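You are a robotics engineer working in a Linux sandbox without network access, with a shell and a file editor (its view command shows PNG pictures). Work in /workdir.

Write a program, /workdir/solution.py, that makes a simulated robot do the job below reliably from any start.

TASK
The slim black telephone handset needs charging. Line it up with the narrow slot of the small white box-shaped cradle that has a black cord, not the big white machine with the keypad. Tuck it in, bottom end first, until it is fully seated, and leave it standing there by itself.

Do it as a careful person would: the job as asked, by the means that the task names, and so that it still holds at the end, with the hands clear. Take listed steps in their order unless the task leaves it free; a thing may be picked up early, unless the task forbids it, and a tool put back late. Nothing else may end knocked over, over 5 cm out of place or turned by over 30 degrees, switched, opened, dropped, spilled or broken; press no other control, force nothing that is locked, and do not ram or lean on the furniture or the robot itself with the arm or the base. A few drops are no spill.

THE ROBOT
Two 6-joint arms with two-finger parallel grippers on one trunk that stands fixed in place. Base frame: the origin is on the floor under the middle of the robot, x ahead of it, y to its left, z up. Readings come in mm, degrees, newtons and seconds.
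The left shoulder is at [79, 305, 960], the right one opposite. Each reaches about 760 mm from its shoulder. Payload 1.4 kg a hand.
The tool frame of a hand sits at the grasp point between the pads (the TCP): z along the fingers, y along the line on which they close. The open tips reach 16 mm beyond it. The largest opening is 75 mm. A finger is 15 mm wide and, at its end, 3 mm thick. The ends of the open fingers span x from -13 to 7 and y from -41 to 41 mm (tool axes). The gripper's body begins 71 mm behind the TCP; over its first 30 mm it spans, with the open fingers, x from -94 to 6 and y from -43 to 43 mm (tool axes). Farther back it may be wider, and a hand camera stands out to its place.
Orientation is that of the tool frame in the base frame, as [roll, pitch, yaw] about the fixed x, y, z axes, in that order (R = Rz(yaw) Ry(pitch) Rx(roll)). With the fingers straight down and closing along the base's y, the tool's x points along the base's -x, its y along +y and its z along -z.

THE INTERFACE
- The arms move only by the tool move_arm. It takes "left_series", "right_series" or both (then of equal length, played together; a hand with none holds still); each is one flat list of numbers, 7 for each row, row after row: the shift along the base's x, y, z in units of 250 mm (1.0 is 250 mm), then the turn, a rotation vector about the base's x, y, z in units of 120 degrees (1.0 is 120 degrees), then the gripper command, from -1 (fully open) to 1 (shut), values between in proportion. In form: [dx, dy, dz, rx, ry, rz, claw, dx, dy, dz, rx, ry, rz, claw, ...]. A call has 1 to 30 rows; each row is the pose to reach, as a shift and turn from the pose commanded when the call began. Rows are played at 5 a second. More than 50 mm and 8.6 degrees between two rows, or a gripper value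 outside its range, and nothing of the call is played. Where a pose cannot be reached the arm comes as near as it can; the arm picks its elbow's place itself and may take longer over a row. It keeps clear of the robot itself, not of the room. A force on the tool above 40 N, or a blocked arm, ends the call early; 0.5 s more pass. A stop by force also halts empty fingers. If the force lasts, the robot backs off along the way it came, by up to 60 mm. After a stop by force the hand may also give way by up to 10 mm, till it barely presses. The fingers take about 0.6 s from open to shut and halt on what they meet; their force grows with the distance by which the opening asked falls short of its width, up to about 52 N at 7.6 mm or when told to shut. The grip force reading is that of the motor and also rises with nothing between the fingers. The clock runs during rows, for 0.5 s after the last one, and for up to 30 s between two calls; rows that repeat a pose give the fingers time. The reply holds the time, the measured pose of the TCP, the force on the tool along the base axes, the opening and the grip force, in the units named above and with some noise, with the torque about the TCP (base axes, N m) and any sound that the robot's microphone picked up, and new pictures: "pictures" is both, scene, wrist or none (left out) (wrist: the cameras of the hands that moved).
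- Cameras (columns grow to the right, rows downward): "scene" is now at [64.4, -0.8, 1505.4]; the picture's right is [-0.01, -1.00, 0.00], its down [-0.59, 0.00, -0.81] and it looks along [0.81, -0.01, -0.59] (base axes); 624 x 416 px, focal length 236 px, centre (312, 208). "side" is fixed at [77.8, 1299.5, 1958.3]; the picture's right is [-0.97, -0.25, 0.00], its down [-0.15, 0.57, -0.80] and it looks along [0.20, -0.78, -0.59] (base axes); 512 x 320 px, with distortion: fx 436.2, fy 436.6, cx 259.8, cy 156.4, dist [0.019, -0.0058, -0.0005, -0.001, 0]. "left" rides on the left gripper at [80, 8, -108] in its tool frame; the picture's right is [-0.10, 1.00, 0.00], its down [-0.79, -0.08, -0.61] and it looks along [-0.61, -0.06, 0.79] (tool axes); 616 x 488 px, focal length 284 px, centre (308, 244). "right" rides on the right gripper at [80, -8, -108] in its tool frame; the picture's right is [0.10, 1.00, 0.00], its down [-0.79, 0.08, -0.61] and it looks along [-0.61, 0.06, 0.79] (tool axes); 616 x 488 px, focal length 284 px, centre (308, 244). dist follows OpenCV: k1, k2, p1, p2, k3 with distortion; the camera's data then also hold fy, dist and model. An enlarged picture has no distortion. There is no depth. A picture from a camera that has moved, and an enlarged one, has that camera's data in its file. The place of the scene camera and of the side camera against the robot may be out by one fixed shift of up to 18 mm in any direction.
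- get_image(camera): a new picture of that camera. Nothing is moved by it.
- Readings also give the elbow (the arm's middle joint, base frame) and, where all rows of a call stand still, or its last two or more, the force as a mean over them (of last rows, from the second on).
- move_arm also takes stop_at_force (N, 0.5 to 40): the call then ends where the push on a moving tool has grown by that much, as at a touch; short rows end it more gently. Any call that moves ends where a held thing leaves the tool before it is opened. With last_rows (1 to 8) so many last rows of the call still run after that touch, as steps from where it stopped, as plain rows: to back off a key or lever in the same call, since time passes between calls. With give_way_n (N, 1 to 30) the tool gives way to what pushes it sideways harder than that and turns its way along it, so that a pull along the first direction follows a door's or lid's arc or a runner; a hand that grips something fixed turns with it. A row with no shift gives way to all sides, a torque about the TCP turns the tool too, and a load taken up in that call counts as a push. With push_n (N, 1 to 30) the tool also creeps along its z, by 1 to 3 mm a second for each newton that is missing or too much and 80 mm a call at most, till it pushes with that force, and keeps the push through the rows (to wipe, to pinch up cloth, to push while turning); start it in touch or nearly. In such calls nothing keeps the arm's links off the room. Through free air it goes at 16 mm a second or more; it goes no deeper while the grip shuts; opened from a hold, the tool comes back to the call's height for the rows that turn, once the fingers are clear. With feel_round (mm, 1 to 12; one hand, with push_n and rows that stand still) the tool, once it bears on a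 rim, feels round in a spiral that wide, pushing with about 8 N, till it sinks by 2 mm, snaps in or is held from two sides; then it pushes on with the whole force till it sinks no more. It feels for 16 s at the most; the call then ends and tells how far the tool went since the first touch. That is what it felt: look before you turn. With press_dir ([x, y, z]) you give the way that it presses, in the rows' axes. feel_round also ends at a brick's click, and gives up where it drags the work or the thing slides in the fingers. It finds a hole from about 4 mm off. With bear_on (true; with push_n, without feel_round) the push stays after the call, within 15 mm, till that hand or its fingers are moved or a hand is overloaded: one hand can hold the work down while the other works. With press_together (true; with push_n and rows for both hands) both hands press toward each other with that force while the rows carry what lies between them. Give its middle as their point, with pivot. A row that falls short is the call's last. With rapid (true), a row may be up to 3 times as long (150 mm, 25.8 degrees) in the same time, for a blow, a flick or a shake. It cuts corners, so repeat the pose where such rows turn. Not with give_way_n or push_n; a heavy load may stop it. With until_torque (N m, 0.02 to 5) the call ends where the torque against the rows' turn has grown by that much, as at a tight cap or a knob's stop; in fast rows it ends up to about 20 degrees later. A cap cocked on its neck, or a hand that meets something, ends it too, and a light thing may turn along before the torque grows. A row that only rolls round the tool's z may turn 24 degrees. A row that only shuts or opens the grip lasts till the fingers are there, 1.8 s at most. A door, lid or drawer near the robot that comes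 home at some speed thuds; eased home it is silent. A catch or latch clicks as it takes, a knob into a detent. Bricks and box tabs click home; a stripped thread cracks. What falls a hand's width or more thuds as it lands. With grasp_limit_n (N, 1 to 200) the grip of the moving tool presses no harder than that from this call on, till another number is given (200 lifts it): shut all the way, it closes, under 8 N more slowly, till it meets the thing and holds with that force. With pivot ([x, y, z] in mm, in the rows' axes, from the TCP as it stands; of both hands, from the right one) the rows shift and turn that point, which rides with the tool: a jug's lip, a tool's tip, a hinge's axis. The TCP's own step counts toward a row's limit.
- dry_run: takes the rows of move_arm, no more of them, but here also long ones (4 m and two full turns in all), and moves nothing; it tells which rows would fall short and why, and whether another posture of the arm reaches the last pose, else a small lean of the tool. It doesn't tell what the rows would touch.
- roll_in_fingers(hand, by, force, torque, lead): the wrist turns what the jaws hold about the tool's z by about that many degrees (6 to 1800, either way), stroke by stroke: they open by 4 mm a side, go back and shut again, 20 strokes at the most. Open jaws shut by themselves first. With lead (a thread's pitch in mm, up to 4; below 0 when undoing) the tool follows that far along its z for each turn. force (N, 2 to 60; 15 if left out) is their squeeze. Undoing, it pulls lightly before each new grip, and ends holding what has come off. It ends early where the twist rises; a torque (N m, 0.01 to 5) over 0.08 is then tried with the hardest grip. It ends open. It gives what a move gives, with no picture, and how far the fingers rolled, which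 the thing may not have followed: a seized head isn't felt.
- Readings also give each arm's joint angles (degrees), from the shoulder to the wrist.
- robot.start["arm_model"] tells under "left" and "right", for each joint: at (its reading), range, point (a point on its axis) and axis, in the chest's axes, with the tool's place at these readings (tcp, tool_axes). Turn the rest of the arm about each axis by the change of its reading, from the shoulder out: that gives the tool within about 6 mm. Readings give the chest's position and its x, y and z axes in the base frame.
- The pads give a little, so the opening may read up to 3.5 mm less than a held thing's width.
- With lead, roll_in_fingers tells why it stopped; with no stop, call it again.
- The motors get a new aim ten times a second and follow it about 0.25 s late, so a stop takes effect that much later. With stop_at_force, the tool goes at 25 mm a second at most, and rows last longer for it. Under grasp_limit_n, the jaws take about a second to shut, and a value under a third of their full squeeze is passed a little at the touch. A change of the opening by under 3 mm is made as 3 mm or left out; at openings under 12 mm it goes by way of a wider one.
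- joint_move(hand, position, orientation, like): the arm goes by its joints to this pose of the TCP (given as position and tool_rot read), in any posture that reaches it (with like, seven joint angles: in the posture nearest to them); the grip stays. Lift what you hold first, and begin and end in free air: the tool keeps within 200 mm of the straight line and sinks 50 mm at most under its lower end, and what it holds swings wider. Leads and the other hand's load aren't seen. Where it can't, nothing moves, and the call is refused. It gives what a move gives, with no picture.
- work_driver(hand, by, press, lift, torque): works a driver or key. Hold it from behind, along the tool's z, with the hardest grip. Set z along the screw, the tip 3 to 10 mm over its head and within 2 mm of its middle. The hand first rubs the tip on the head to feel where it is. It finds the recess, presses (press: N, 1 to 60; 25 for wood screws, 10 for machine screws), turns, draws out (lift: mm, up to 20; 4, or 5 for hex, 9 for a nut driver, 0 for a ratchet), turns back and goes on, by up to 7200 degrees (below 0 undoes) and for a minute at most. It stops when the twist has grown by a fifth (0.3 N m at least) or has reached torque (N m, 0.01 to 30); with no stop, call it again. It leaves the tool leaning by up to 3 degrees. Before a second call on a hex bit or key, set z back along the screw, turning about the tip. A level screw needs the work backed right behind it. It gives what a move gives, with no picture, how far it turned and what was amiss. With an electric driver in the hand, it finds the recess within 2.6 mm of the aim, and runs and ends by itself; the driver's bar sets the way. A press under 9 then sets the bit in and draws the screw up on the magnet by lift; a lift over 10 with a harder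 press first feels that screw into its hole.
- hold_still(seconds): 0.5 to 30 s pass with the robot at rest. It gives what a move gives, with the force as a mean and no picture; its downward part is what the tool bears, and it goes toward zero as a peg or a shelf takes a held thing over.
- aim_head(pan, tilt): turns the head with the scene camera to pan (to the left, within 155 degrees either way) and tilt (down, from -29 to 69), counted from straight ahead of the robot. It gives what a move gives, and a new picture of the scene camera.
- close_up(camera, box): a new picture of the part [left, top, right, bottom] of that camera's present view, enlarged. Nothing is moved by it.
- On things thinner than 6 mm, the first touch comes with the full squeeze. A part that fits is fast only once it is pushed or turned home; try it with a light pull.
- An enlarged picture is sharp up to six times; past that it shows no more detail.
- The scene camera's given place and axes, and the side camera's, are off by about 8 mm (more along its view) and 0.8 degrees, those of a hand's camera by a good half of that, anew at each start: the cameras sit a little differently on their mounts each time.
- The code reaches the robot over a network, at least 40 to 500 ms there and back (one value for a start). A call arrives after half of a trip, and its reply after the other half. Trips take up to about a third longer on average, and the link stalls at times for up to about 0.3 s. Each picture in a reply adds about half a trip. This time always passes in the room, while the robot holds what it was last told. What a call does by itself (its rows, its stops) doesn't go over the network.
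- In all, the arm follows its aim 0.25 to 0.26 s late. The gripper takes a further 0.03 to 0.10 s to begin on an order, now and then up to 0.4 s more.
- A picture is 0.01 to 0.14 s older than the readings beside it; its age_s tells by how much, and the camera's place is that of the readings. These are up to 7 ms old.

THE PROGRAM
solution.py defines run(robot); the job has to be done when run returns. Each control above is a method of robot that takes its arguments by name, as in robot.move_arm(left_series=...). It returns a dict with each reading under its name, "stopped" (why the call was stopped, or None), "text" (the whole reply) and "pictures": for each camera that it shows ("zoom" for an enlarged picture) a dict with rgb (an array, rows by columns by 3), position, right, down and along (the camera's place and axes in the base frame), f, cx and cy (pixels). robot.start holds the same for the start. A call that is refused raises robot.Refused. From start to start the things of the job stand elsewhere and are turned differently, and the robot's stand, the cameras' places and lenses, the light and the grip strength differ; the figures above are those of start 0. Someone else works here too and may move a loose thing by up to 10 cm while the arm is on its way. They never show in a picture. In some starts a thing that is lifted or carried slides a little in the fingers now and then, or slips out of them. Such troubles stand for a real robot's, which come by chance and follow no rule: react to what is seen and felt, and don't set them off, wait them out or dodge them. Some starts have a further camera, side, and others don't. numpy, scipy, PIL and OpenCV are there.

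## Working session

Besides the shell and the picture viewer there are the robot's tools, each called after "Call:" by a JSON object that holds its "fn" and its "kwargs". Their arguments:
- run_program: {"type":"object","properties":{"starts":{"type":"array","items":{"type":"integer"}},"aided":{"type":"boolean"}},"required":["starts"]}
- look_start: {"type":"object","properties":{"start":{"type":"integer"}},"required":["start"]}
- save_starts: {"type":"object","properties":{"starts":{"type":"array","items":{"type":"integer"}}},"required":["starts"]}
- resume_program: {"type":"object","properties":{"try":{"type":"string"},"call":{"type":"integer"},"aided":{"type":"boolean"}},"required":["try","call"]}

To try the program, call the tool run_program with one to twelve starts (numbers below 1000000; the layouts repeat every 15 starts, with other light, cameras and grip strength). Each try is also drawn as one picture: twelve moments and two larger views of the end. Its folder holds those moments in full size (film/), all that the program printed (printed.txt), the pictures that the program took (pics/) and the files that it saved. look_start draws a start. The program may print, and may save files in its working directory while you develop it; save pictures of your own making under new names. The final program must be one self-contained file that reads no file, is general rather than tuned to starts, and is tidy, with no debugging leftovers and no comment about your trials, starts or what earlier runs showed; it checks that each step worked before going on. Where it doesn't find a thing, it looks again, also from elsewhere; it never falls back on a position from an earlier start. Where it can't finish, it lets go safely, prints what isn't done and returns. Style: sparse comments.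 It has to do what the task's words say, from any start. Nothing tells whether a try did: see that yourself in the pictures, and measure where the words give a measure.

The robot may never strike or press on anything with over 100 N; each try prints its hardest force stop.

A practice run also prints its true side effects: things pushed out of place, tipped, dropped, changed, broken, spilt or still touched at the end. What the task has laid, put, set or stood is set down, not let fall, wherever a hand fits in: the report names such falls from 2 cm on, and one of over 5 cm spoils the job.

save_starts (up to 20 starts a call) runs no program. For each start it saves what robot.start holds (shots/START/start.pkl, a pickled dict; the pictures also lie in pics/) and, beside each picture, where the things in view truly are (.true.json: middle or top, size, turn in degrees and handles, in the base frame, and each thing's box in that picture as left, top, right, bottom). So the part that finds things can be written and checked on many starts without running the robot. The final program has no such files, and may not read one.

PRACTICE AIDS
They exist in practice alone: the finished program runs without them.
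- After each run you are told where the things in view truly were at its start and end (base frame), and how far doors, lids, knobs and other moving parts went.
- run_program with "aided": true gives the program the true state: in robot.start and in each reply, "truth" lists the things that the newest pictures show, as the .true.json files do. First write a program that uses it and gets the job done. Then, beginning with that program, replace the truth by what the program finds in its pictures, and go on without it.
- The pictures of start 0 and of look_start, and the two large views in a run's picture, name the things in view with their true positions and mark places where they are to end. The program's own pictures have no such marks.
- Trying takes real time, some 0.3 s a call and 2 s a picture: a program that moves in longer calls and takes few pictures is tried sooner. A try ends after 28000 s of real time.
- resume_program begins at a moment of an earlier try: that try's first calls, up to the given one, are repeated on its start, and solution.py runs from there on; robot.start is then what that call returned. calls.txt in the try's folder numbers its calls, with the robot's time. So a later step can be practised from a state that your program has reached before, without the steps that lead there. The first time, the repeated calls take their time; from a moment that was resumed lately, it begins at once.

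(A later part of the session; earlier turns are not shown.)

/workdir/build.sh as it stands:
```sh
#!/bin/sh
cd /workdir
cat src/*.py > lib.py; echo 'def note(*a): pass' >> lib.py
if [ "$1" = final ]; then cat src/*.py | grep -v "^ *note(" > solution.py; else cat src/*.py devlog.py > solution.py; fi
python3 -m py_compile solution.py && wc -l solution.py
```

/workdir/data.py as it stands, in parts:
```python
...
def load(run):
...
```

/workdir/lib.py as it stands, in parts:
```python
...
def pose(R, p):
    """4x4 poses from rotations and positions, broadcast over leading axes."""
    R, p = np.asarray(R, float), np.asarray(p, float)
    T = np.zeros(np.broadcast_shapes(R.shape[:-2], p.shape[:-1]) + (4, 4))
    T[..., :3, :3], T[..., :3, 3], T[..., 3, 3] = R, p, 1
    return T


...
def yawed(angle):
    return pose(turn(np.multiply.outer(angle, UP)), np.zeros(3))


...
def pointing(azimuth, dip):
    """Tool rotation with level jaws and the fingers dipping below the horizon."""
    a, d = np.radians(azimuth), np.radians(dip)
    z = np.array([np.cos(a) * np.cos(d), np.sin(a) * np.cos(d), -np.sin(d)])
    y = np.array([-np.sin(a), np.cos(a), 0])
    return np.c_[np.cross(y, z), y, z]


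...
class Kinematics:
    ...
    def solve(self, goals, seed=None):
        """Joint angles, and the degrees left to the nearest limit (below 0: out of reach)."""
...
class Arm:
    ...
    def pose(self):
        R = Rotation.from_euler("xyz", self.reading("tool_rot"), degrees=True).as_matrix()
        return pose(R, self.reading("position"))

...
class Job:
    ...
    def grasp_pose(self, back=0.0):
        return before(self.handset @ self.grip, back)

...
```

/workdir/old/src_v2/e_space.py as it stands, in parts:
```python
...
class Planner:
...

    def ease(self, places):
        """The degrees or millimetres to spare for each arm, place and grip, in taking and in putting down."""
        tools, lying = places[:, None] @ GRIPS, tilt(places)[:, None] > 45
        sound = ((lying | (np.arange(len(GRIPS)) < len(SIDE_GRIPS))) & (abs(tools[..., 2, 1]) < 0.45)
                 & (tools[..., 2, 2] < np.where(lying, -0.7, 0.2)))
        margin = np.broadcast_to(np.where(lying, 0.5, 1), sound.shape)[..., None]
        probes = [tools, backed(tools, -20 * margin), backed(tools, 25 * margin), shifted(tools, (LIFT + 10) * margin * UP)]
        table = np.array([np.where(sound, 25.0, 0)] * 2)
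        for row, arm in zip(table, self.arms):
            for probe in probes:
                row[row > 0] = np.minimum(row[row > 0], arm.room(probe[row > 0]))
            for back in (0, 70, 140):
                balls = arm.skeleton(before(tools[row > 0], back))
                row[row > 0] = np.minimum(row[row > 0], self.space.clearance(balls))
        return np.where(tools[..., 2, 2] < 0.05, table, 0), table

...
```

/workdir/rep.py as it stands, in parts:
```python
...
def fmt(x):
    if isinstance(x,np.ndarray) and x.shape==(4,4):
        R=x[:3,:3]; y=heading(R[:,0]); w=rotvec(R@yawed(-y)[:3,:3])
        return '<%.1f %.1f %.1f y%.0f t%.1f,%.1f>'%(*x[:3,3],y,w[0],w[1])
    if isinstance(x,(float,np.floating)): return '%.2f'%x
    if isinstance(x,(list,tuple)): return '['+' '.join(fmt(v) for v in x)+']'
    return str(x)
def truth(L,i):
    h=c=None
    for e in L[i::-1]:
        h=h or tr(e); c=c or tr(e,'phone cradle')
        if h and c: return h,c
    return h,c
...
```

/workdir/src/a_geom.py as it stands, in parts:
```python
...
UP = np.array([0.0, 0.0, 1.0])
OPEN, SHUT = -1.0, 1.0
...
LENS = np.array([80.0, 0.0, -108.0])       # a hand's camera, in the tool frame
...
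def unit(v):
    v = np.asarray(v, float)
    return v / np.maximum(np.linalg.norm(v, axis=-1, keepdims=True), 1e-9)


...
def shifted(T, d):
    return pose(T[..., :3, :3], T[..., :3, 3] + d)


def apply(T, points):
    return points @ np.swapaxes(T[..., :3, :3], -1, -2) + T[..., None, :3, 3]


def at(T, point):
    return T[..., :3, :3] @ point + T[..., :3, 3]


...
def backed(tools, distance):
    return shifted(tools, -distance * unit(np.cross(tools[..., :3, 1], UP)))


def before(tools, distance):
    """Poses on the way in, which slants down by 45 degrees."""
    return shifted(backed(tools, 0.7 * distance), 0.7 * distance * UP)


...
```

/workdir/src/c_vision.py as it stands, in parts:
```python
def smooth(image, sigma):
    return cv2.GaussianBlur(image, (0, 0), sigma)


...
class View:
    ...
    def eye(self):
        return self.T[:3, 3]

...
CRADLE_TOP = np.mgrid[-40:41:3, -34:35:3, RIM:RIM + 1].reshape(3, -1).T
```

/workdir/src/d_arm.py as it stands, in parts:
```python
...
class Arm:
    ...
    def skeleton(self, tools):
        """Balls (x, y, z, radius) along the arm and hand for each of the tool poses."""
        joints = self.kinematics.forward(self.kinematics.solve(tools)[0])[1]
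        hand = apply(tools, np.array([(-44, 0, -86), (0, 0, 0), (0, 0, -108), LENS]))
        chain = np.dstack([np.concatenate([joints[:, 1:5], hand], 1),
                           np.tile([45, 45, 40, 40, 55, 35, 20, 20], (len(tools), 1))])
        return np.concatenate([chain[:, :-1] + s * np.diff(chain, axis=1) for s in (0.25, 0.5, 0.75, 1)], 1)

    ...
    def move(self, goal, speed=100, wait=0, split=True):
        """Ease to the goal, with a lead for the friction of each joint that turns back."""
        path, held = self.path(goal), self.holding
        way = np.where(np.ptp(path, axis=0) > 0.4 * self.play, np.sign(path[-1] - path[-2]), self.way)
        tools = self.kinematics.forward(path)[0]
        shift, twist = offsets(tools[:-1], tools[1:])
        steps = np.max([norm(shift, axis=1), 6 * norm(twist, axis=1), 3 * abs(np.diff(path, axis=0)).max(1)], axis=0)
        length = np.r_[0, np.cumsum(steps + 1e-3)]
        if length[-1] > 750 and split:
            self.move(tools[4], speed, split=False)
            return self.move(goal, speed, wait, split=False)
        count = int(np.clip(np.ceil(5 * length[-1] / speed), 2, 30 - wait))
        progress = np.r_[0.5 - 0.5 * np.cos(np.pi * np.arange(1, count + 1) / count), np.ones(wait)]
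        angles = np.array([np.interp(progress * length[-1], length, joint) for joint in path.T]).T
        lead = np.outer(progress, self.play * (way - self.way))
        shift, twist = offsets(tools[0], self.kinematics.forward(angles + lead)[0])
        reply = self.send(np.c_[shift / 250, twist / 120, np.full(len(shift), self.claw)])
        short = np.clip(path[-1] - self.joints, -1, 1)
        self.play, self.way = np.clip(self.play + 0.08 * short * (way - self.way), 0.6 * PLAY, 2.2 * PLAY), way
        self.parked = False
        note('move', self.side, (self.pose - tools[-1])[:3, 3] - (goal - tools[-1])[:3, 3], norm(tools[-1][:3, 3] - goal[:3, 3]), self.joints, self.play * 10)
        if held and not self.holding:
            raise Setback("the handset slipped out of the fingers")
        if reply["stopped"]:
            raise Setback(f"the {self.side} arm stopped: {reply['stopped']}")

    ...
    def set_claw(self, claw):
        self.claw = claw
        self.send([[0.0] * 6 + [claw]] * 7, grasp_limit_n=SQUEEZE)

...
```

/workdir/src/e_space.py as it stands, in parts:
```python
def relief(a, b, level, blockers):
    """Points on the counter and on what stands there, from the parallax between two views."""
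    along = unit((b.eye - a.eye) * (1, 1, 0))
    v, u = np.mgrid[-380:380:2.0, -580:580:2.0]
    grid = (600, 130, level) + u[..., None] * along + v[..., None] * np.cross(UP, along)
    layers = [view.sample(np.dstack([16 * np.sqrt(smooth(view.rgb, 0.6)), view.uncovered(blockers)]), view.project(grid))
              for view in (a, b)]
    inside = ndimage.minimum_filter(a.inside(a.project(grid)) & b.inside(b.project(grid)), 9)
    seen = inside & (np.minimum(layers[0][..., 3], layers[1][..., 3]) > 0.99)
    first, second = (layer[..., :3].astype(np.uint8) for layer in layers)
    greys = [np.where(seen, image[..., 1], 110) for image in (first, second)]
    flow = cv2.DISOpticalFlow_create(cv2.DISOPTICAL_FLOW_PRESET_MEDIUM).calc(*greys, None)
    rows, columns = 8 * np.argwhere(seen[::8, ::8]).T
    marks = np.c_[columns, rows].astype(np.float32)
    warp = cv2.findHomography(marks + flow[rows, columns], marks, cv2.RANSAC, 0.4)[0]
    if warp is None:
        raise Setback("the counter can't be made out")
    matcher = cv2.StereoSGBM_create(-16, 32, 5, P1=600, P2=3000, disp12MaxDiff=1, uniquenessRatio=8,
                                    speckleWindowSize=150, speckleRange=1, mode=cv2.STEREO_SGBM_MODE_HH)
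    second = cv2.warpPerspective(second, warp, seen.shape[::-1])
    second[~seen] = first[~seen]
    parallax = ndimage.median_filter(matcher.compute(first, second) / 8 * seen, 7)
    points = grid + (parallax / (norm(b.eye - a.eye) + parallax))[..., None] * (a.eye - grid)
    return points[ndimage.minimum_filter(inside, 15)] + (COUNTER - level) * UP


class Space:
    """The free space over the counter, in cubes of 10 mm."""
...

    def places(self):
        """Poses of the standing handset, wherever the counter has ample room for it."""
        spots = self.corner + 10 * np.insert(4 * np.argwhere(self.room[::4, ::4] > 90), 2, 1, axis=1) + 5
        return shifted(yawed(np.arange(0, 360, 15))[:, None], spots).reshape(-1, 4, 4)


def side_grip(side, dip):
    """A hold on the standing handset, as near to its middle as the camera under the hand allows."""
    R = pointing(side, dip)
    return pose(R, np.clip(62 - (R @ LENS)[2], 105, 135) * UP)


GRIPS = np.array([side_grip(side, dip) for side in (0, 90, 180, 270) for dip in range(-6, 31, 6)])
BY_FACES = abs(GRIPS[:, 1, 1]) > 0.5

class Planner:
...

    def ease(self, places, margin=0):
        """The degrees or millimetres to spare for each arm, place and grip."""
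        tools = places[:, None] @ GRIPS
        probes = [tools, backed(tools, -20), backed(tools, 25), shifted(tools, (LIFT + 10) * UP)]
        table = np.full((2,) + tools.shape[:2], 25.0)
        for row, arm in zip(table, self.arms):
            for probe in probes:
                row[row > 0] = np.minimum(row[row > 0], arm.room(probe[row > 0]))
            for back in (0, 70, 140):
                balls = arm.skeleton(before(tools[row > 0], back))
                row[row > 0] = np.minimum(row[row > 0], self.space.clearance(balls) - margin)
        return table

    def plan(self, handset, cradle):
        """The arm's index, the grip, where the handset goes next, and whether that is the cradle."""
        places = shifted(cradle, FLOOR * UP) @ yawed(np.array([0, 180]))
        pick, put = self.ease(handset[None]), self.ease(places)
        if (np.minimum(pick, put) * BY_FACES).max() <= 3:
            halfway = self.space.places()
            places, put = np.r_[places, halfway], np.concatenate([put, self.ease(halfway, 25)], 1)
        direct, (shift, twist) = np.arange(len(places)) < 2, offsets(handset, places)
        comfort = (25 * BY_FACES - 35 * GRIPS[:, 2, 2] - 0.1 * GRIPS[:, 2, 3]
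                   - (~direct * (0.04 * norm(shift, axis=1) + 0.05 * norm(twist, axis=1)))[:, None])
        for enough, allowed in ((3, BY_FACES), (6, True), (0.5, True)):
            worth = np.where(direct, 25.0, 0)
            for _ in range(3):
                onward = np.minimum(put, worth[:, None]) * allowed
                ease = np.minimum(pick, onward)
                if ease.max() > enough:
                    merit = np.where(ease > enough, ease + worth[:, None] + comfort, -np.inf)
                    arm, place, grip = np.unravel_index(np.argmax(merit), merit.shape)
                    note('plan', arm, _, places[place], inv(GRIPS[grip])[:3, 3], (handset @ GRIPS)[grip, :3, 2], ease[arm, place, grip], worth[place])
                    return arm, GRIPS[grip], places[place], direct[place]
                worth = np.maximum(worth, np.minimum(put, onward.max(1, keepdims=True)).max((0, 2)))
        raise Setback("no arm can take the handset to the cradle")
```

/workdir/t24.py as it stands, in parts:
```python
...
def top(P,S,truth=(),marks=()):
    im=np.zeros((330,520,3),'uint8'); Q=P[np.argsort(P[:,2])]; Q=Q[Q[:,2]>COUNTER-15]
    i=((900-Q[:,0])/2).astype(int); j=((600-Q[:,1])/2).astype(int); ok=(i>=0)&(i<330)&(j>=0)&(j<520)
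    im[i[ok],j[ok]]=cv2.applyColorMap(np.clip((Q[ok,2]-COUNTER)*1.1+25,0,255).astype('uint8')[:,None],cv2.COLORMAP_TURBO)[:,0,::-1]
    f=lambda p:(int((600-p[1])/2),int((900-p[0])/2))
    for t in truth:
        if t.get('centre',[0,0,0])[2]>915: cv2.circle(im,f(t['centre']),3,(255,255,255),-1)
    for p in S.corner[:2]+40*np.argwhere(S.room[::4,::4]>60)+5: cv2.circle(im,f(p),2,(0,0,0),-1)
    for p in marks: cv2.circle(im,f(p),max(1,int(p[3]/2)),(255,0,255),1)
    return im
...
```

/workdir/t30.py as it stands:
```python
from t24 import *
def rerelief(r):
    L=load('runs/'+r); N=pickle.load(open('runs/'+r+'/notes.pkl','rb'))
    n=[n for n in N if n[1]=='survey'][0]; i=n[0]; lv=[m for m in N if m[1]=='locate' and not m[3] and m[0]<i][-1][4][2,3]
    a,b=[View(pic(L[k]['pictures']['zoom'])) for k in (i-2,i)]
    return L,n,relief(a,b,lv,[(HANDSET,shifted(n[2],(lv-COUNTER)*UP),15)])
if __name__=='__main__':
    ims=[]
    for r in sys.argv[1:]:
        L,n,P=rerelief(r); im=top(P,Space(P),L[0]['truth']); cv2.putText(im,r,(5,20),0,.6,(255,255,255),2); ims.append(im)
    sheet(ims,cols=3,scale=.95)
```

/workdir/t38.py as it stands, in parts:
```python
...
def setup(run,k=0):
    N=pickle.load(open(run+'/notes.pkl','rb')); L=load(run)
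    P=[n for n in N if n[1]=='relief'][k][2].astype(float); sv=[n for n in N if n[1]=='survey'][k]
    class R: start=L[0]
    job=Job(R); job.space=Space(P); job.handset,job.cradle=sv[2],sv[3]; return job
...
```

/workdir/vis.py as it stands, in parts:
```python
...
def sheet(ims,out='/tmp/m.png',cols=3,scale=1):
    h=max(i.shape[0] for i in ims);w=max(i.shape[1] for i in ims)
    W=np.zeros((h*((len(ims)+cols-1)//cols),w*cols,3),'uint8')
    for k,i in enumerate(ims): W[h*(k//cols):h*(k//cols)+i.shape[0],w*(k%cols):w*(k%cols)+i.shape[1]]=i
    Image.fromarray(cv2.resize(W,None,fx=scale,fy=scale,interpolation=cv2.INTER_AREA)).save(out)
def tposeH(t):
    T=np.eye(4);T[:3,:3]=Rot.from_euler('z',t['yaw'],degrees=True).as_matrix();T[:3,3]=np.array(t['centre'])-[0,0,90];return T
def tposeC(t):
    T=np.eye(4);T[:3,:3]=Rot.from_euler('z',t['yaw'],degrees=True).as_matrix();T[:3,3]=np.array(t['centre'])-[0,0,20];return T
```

```bash
cd /workdir && cat > t40.py <<'E'
from t38 import *
job=setup('runs/017_start56'); arm=job.arms[0]
print('range',arm.kinematics.low,arm.kinematics.high)
for dip in (90,80,70,60,50):
    print('dip',dip,end=': ')
    for r in (300,400,450,500,550,600,650,700):
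        q,room=arm.kinematics.solve(pose(pointing(0,dip),(79+r,305,930))[None]); print(f'{r}:{room[0]:.0f}',end=' ')
    print()
print(arm.kinematics.solve(pose(pointing(0,90),(79+500,305,930))[None]))
print(arm.kinematics.solve(pose(pointing(0,90),(79+550,305,930))[None]))
for run in ('010_start45','011_start56','014_start67','014_start71','017_start56','017_start67'):
    L=load('runs/'+run); h=[tr(e) for e in L if tr(e)][-1]; print(run,h)
E
python3 t40.py
```

```text
range [-145.  -85.   22.  -85.    7. -115.] [170. 115. 170.  85. 173. 115.]
dip 90: 300:17 400:2 450:-20 500:-46 550:-76 600:-106 650:-136 700:-166 
dip 80: 300:29 400:20 450:9 500:-20 550:-49 600:-79 650:-109 700:-139 
dip 70: 300:41 400:36 450:29 500:16 550:-23 600:-52 650:-82 700:-112 
dip 60: 300:46 400:51 450:47 500:40 550:12 600:-25 650:-55 700:-86 
dip 50: 300:35 400:56 450:64 500:60 550:43 600:7 650:-28 700:-60 
(array([[-0.5, 62.9, 22. , 85. , 90. , -0.5]]), array([-45.8]))
(array([[-0.4, 63.8, 22. , 77.6, 90. , -0.5]]), array([-76.]))
010_start45 {'name': 'telephone handset', 'centre': [652.0, -78.0, 929.0], 'size': [50.0, 28.0, 180.0], 'yaw': -149.0, 'tilt': 90, 'foot_top_z': [915.0, 943.0]}
011_start56 {'name': 'telephone handset', 'centre': [580.0, -40.0, 1015.0], 'size': [50.0, 28.0, 180.0], 'yaw': 150.0, 'tilt': 24, 'foot_top_z': [927.0, 1103.0]}
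014_start67 {'name': 'telephone handset', 'centre': [624.0, 229.0, 961.0], 'size': [50.0, 28.0, 180.0], 'yaw': 126.0, 'tilt': 70, 'foot_top_z': [915.0, 1007.0]}
014_start71 {'name': 'telephone handset', 'centre': [569.0, 279.0, 929.0], 'size': [50.0, 28.0, 180.0], 'yaw': 167.0, 'tilt': 90, 'foot_top_z': [915.0, 943.0]}
017_start56 {'name': 'telephone handset', 'centre': [596.0, 311.0, 929.0], 'size': [50.0, 28.0, 180.0], 'yaw': 173.0, 'tilt': 90, 'foot_top_z': [915.0, 943.0]}
017_start67 {'name': 'telephone handset', 'centre': [588.0, 294.0, 929.0], 'size': [50.0, 28.0, 180.0], 'yaw': 177.0, 'tilt': 90, 'foot_top_z': [915.0, 943.0]}
```

View /workdir/runs/017_start67/film.png

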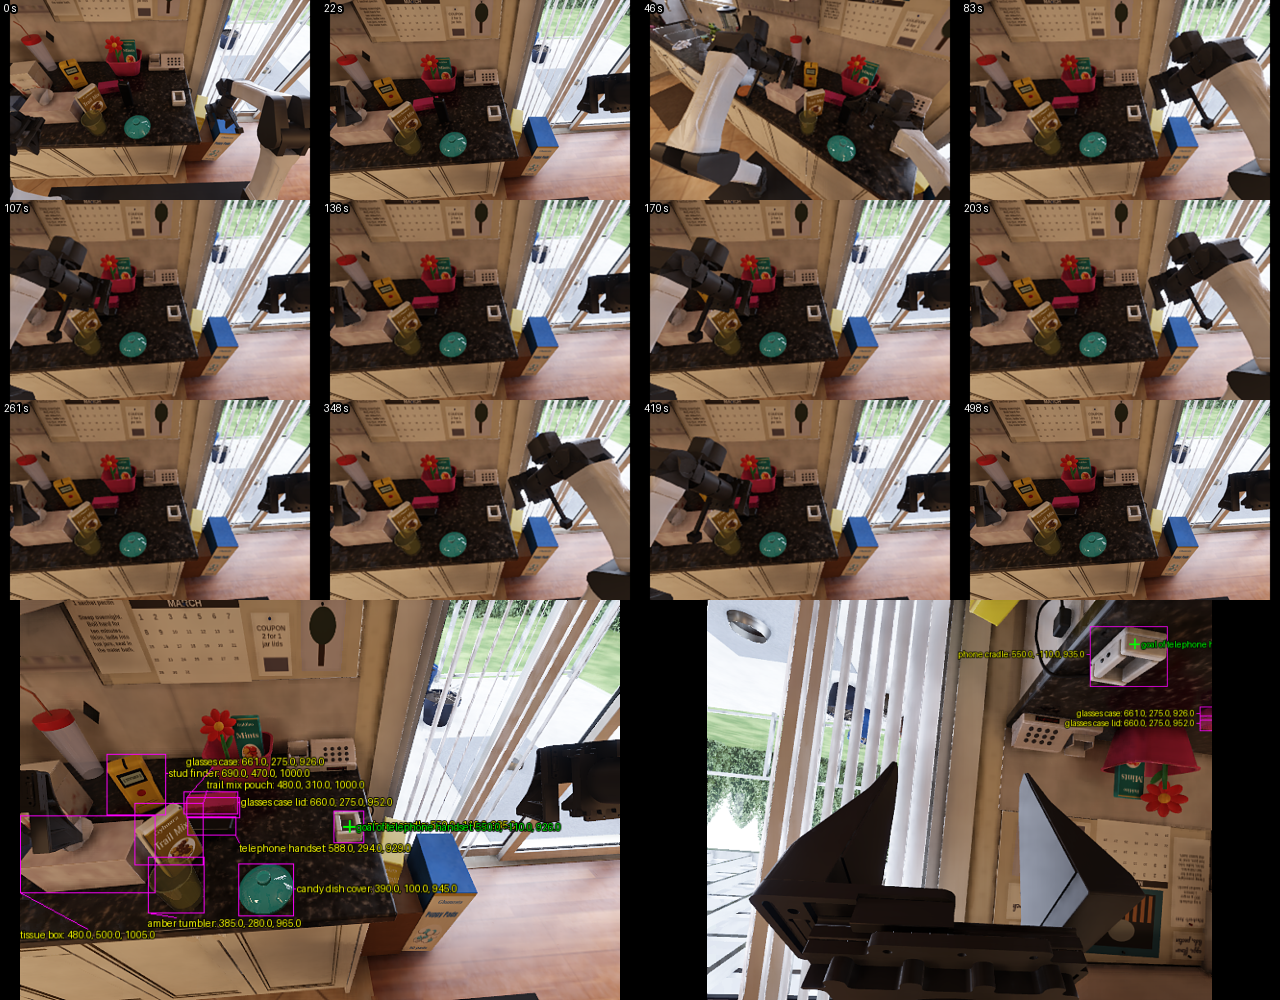

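```bash
cd /workdir && python3 - <<'E'
def sub(path,a,b,n=1):
    s=open(path).read(); assert s.count(a)>=1,(path,a); open(path,'w').write(s.replace(a,b,n))
S='src/e_space.py'
sub(S,'''    points = grid + (parallax / (norm(b.eye - a.eye) + parallax))[..., None] * (a.eye - grid)
''','''    share = parallax / (norm(b.eye - a.eye) + parallax)
    # A glossy thing may show no parallax, but its hue gives it away.
    hue = unit(smooth(first, 2))
    foreign = seen & (share > -0.02) & (norm(hue - np.median(hue[seen], axis=0), axis=2) > 0.12)
    points = grid + np.where(foreign, np.maximum(share, 0.06), share)[..., None] * (a.eye - grid)
''')
sub(S,'''def side_grip(side, dip):
    """A hold on the standing handset, as near to its middle as the camera under the hand allows."""
    R = pointing(side, dip)
    return pose(R, np.clip(62 - (R @ LENS)[2], 105, 135) * UP)


GRIPS = np.array([side_grip(side, dip) for side in (0, 90, 180, 270) for dip in range(-6, 31, 6)])
''','''def side_grip(side, dip, headroom):
    """A hold on the standing handset, as near to its middle as the camera under the hand allows."""
    R = pointing(side, dip)
    return pose(R, np.clip(headroom - (R @ LENS)[2], 90, 135) * UP)


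GRIPS = np.array([side_grip(*choice) for choice in itertools.product((0, 90, 180, 270), range(-6, 31, 6), (38, 65))])
''')
sub(S,"for back in (0, 70, 140):","for back in (0, 30, 60, 100, 140):")
sub(S,"25 * BY_FACES - 35 * GRIPS[:, 2, 2] - 0.1 * GRIPS[:, 2, 3]","25 * BY_FACES - 10 * GRIPS[:, 2, 2] - 0.4 * GRIPS[:, 2, 3]")
sub('src/a_geom.py','''    """Poses on the way in, which slants down by 45 degrees."""
    return shifted(backed(tools, 0.7 * distance), 0.7 * distance * UP)
''','''    """Poses on the way in, which slants down a little more steeply than the fingers."""
    return tools @ pose(np.eye(3), -distance * unit((0.45, 0, 1)))
''')
sub('src/d_arm.py','''        if held and not self.holding:
            raise''','''        if held and (not self.holding or "left the tool" in str(reply["stopped"])):
            self.set_claw(OPEN)
            raise''')
E
./build.sh; cat > t41.py <<'E'
from t30 import *
lib.note=lambda *a: print('   ',' '.join(fmt(x) for x in a))
ims=[]
for r in sys.argv[1:]:
    L,n,P=rerelief(r)
    class R: start=L[0]
    job=Job(R); job.handset,job.cradle=n[2],n[3]; job.space=Space(np.r_[P,apply(n[3],CRADLE_TOP)]); print(r,int(r.split('start')[1])%15,end=''); job.plan()
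    im=top(P,job.space,(),job.hand.skeleton(job.grasp_pose()[None])[0][[7,13,14,21,28,29,30]] if 0 else np.r_[at(job.grasp_pose(),LENS),20][None]); cv2.putText(im,r,(5,20),0,.6,(255,255,255),2); ims.append(im)
sheet(ims,cols=4,scale=.72)
E
python3 t41.py 016_start20{0..9} 016_start21{0,1} 017_start{107,56,67} 015_start108
```

```text
1085 solution.py
016_start200 5    plan 1 0 <602.0 -211.1 927.0 y179 t0.0,0.0> [91.7 -0.  19.5] [ 1.  -0.2 -0.2] 17.18 25.00
016_start201 6    plan 1 0 <545.0 -153.6 927.0 y0 t0.0,0.0> [77.9  0.  45. ] [ 0.7  0.6 -0.5] 25.00 25.00
016_start202 7    plan 1 0 <561.9 -108.1 927.0 y-0 t0.0,0.0> [128.1   0.  -13.5] [0.  1.  0.1] 18.11 25.00
016_start203 8    plan 0 0 <559.4 -52.6 927.0 y-0 t0.0,0.0> [85.6  0.  27.8] [ 0.9 -0.2 -0.3] 23.46 25.00
016_start204 9    plan 1 0 <546.8 -121.5 927.0 y0 t0.0,0.0> [86.   0.  38.3] [ 0.9 -0.  -0.4] 23.65 25.00
016_start205 10    plan 1 0 <606.5 -216.6 927.0 y-0 t0.0,0.0> [91.7  0.  19.5] [ 0.6  0.7 -0.2] 25.00 25.00
016_start206 11    plan 0 0 <550.2 -128.2 927.0 y-1 t0.0,0.0> [118.   0.  -0.] [0.7 0.7 0. ] 0.79 25.00
016_start207 12    plan 1 0 <564.1 -104.9 927.0 y0 t0.0,0.0> [77.9  0.  45. ] [ 0.2  0.8 -0.5] 25.00 25.00
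016_start208 13    plan 1 0 <550.4 -182.9 927.0 y179 t0.0,0.0> [85.6  0.  27.8] [ 0.7  0.6 -0.3] 25.00 25.00
016_start209 14    plan 1 0 <539.2 -162.8 927.0 y-0 t0.0,0.0> [82.2  0.  36.6] [ 0.8  0.5 -0.4] 17.25 25.00
016_start210 0    plan 1 0 <587.4 -155.2 927.0 y-179 t0.0,0.0> [77.9 -0.  45. ] [ 0.6  0.6 -0.5] 25.00 25.00
016_start211 1    plan 0 0 <556.8 -150.1 927.0 y-45 t0.0,0.0> [91.7  0.  19.5] [ 0.6 -0.7 -0.2] 25.00 25.00
017_start107 2    plan 0 0 <542.8 -51.9 927.0 y0 t0.0,0.0> [85.6  0.  27.8] [ 0.9 -0.3 -0.3] 25.00 25.00
017_start56 11Traceback (most recent call last):
  File "/workdir/t41.py", line 7, in <module>
    job=Job(R); job.handset,job.cradle=n[2],n[3]; job.space=Space(np.r_[P,apply(n[3],CRADLE_TOP)]); print(r,int(r.split('start')[1])%15,end=''); job.plan()
                                                                                                                                                 ~~~~~~~~^^
  File "/workdir/lib.py", line 767, in plan
    arm, self.grip, place, direct = Planner(self.arms, self.space).plan(self.handset, self.cradle)
                                    ~~~~~~~~~~~~~~~~~~~~~~~~~~~~~~~~~~~^^^^^^^^^^^^^^^^^^^^^^^^^^^
  File "/workdir/lib.py", line 693, in plan
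    raise Setback("no arm can take the handset to the cradle")
lib.Setback: no arm can take the handset to the cradle
```

View /tmp/m.png

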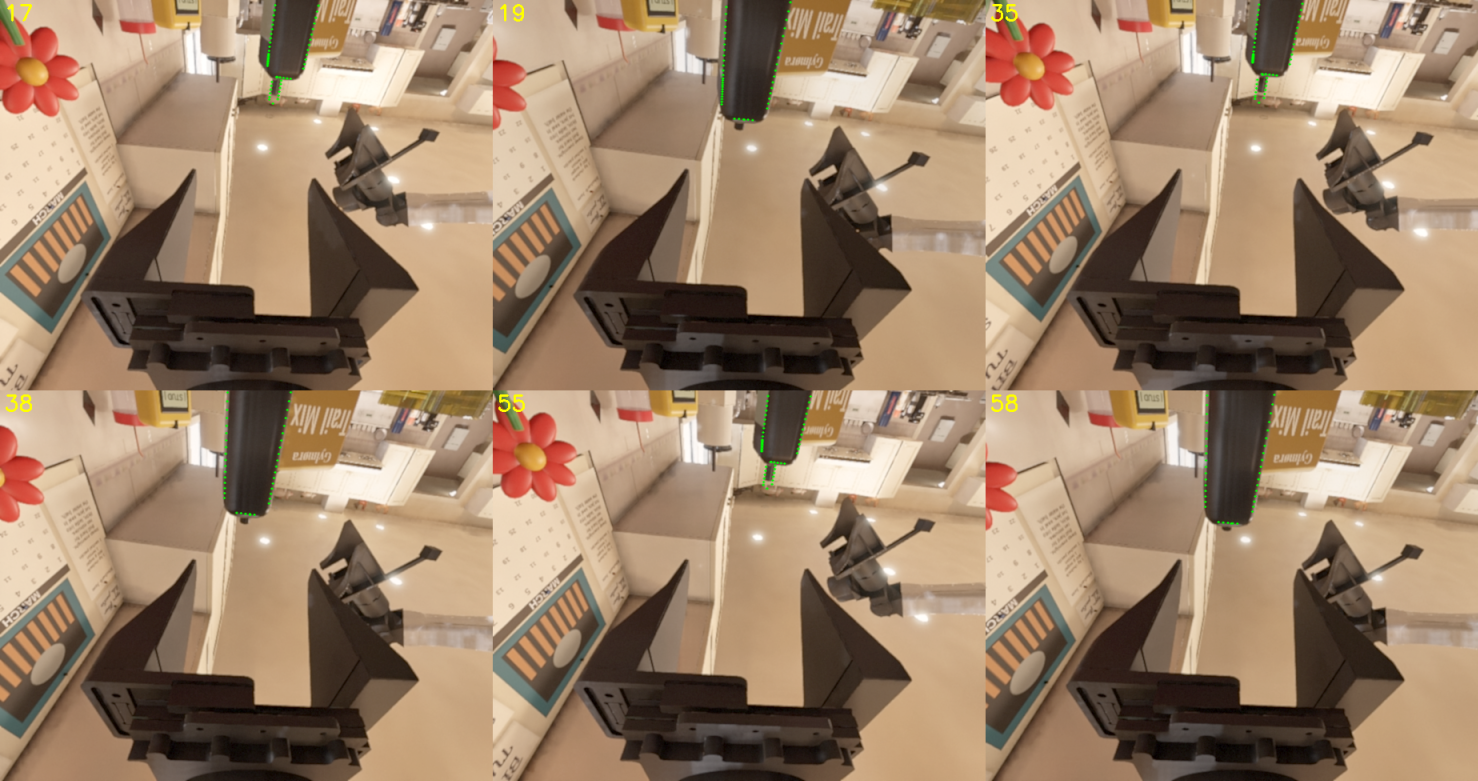

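```bash
cd /workdir && cat > t41.py <<'E'
from t30 import *
lib.note=lambda *a: print('   ',' '.join(fmt(x) for x in a))
ims=[]
for r in sys.argv[1:]:
    L,n,P=rerelief(r)
    class R: start=L[0]
    job=Job(R); job.handset,job.cradle=n[2],n[3]; job.space=Space(np.r_[P,apply(n[3],CRADLE_TOP)]); print(r,int(r.split('start')[1])%15,end=''); marks=()
    try: job.plan(); marks=np.r_[at(job.grasp_pose(),LENS),20][None]
    except Setback: print(' none')
    im=top(P,job.space,(),marks); cv2.putText(im,r,(5,20),0,.6,(255,255,255),2); ims.append(im)
sheet(ims,cols=4,scale=.72)
E
sed -i 's/S.room\[::4,::4\]>60/S.room[::4,::4]>90/' t24.py; python3 t41.py 016_start20{0,2,4,5,6,9} 016_start21{0,1} 017_start{107,56,67,71}
```

```text
016_start200 5    plan 1 0 <602.0 -211.1 927.0 y179 t0.0,0.0> [91.7 -0.  19.5] [ 1.  -0.2 -0.2] 17.18 25.00
016_start202 7    plan 1 0 <561.9 -108.1 927.0 y-0 t0.0,0.0> [128.1   0.  -13.5] [0.  1.  0.1] 18.11 25.00
016_start204 9    plan 1 0 <546.8 -121.5 927.0 y0 t0.0,0.0> [86.   0.  38.3] [ 0.9 -0.  -0.4] 23.65 25.00
016_start205 10    plan 1 0 <606.5 -216.6 927.0 y-0 t0.0,0.0> [91.7  0.  19.5] [ 0.6  0.7 -0.2] 25.00 25.00
016_start206 11    plan 0 0 <550.2 -128.2 927.0 y-1 t0.0,0.0> [118.   0.  -0.] [0.7 0.7 0. ] 0.79 25.00
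016_start209 14    plan 1 0 <539.2 -162.8 927.0 y-0 t0.0,0.0> [82.2  0.  36.6] [ 0.8  0.5 -0.4] 17.25 25.00
016_start210 0    plan 1 0 <587.4 -155.2 927.0 y-179 t0.0,0.0> [77.9 -0.  45. ] [ 0.6  0.6 -0.5] 25.00 25.00
016_start211 1    plan 0 0 <556.8 -150.1 927.0 y-45 t0.0,0.0> [91.7  0.  19.5] [ 0.6 -0.7 -0.2] 25.00 25.00
017_start107 2    plan 0 0 <542.8 -51.9 927.0 y0 t0.0,0.0> [85.6  0.  27.8] [ 0.9 -0.3 -0.3] 25.00 25.00
017_start56 11 none
017_start67 7    plan 1 0 <542.3 -106.5 927.0 y1 t0.0,0.0> [118.   0.   0.] [0.1 1.  0. ] 25.00 25.00
017_start71 11 none
```

View /tmp/m.png

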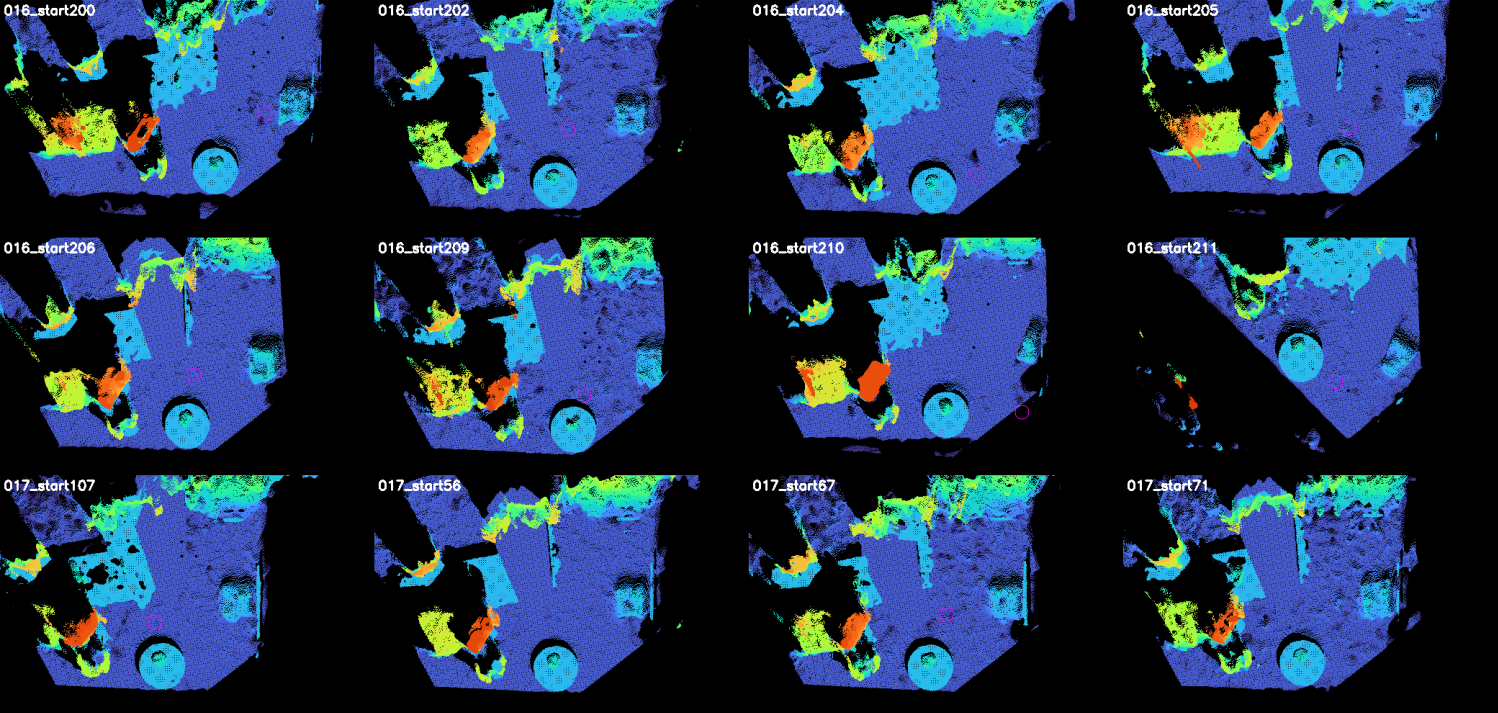

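```bash
cd /workdir && python3 - <<'E'
def sub(path,a,b,n=1):
    s=open(path).read(); assert s.count(a)>=1,(path,a); open(path,'w').write(s.replace(a,b,n))
S='src/e_space.py'
sub(S,"points[ndimage.minimum_filter(inside, 15)]","points[seen & ndimage.minimum_filter(inside, 15)]")
sub(S,'''    def places(self):
        """Poses of the standing handset, wherever the counter has ample room for it."""
        spots = self.corner + 10 * np.insert(4 * np.argwhere(self.room[::4, ::4] > 90), 2, 1, axis=1) + 5
        return shifted(yawed(np.arange(0, 360, 15))[:, None], spots).reshape(-1, 4, 4)
''','''    def places(self, handset):
        """Poses of the standing handset, on its present spot and wherever the counter has room for it."""
        spots = self.corner + 10 * np.insert(3 * np.argwhere(self.room[::3, ::3] > 50), 2, 1, axis=1) + 5
        return shifted(yawed(np.arange(0, 360, 15))[:, None], np.r_[spots, handset[None, :3, 3]]).reshape(-1, 4, 4)
''')
sub(S,"self.space.places()","self.space.places(handset)")
sub(S,"self.ease(halfway, 25)","self.ease(halfway)")
sub(S,"def ease(self, places, margin=0):","def ease(self, places):")
sub(S," - margin)",")")
E
./build.sh; sed -i 's/40\*np.argwhere(S.room\[::4,::4\]>90)/30*np.argwhere(S.room[::3,::3]>50)/' t24.py; time python3 t41.py 016_start20{2,6} 017_start{56,71}; python3 - <<'E'
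from rep import *
for k in range(15):
    import glob,json
    r=[r for r in sorted(glob.glob('runs/01[5-7]_start*')) if int(r.split('start')[1])%15==k and 'truth' in load(r)[0]]
    if r:
        L=load(r[0]); h,c=truth(L,0); T=inv(tposeC(c))@tposeH(h); print(k,h['centre'][:2],h['yaw'],c['centre'][:2],c['yaw'],'rel',T[:2,3])
E
```

```text
1085 solution.py
016_start202 7    plan 1 0 <561.9 -108.1 927.0 y-0 t0.0,0.0> [128.1   0.  -13.5] [0.  1.  0.1] 18.11 25.00
016_start206 11    plan 1 1 <575.0 -5.0 915.0 y120 t0.0,0.0> [105.7  -0.   11.1] [ 0.7  0.7 -0.1] 24.22 25.00
017_start56 11    plan 1 1 <545.0 25.0 915.0 y135 t0.0,0.0> [91.7  0.  19.5] [ 0.6  0.7 -0.2] 19.75 25.00
017_start71 11    plan 1 1 <575.0 25.0 915.0 y120 t0.0,0.0> [118.   0.  -0.] [0.7 0.7 0. ] 25.00 25.00
0 [527.0, -73.0] -137.0 [600.0, -160.0] 0.0 rel [-73.  87.]
1 [582.0, -81.0] -49.0 [559.0, -149.0] -45.0 rel [-31.8  64.3]
2 [621.0, 118.0] -22.0 [550.0, -60.0] 0.0 rel [ 71. 178.]
3 [635.0, -12.0] -104.0 [550.0, -210.0] 0.0 rel [ 85. 198.]
4 [558.0, -18.0] -141.0 [550.0, -160.0] 0.0 rel [  8. 142.]
5 [698.0, -158.0] 179.0 [600.0, -210.0] 0.0 rel [98. 52.]
6 [547.0, -15.0] 40.0 [550.0, -160.0] 0.0 rel [ -3. 145.]
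7 [534.0, 158.0] 81.0 [550.0, -110.0] 0.0 rel [-16. 268.]
8 [616.0, 120.0] -13.0 [550.0, -60.0] 0.0 rel [ 66. 180.]
10 [621.0, 70.0] 52.0 [600.0, -210.0] 0.0 rel [ 21. 280.]
11 [593.0, 154.0] 135.0 [550.0, -110.0] 0.0 rel [ 43. 264.]
12 [437.0, -73.0] 78.0 [550.0, -110.0] 0.0 rel [-113.   37.]
13 [582.0, 76.0] -137.0 [550.0, -160.0] 0.0 rel [ 32. 236.]
14 [589.0, 85.0] 33.0 [550.0, -160.0] 0.0 rel [ 39. 245.]
real	1m9.308s
user	1m8.951s
sys	0m0.627s
```

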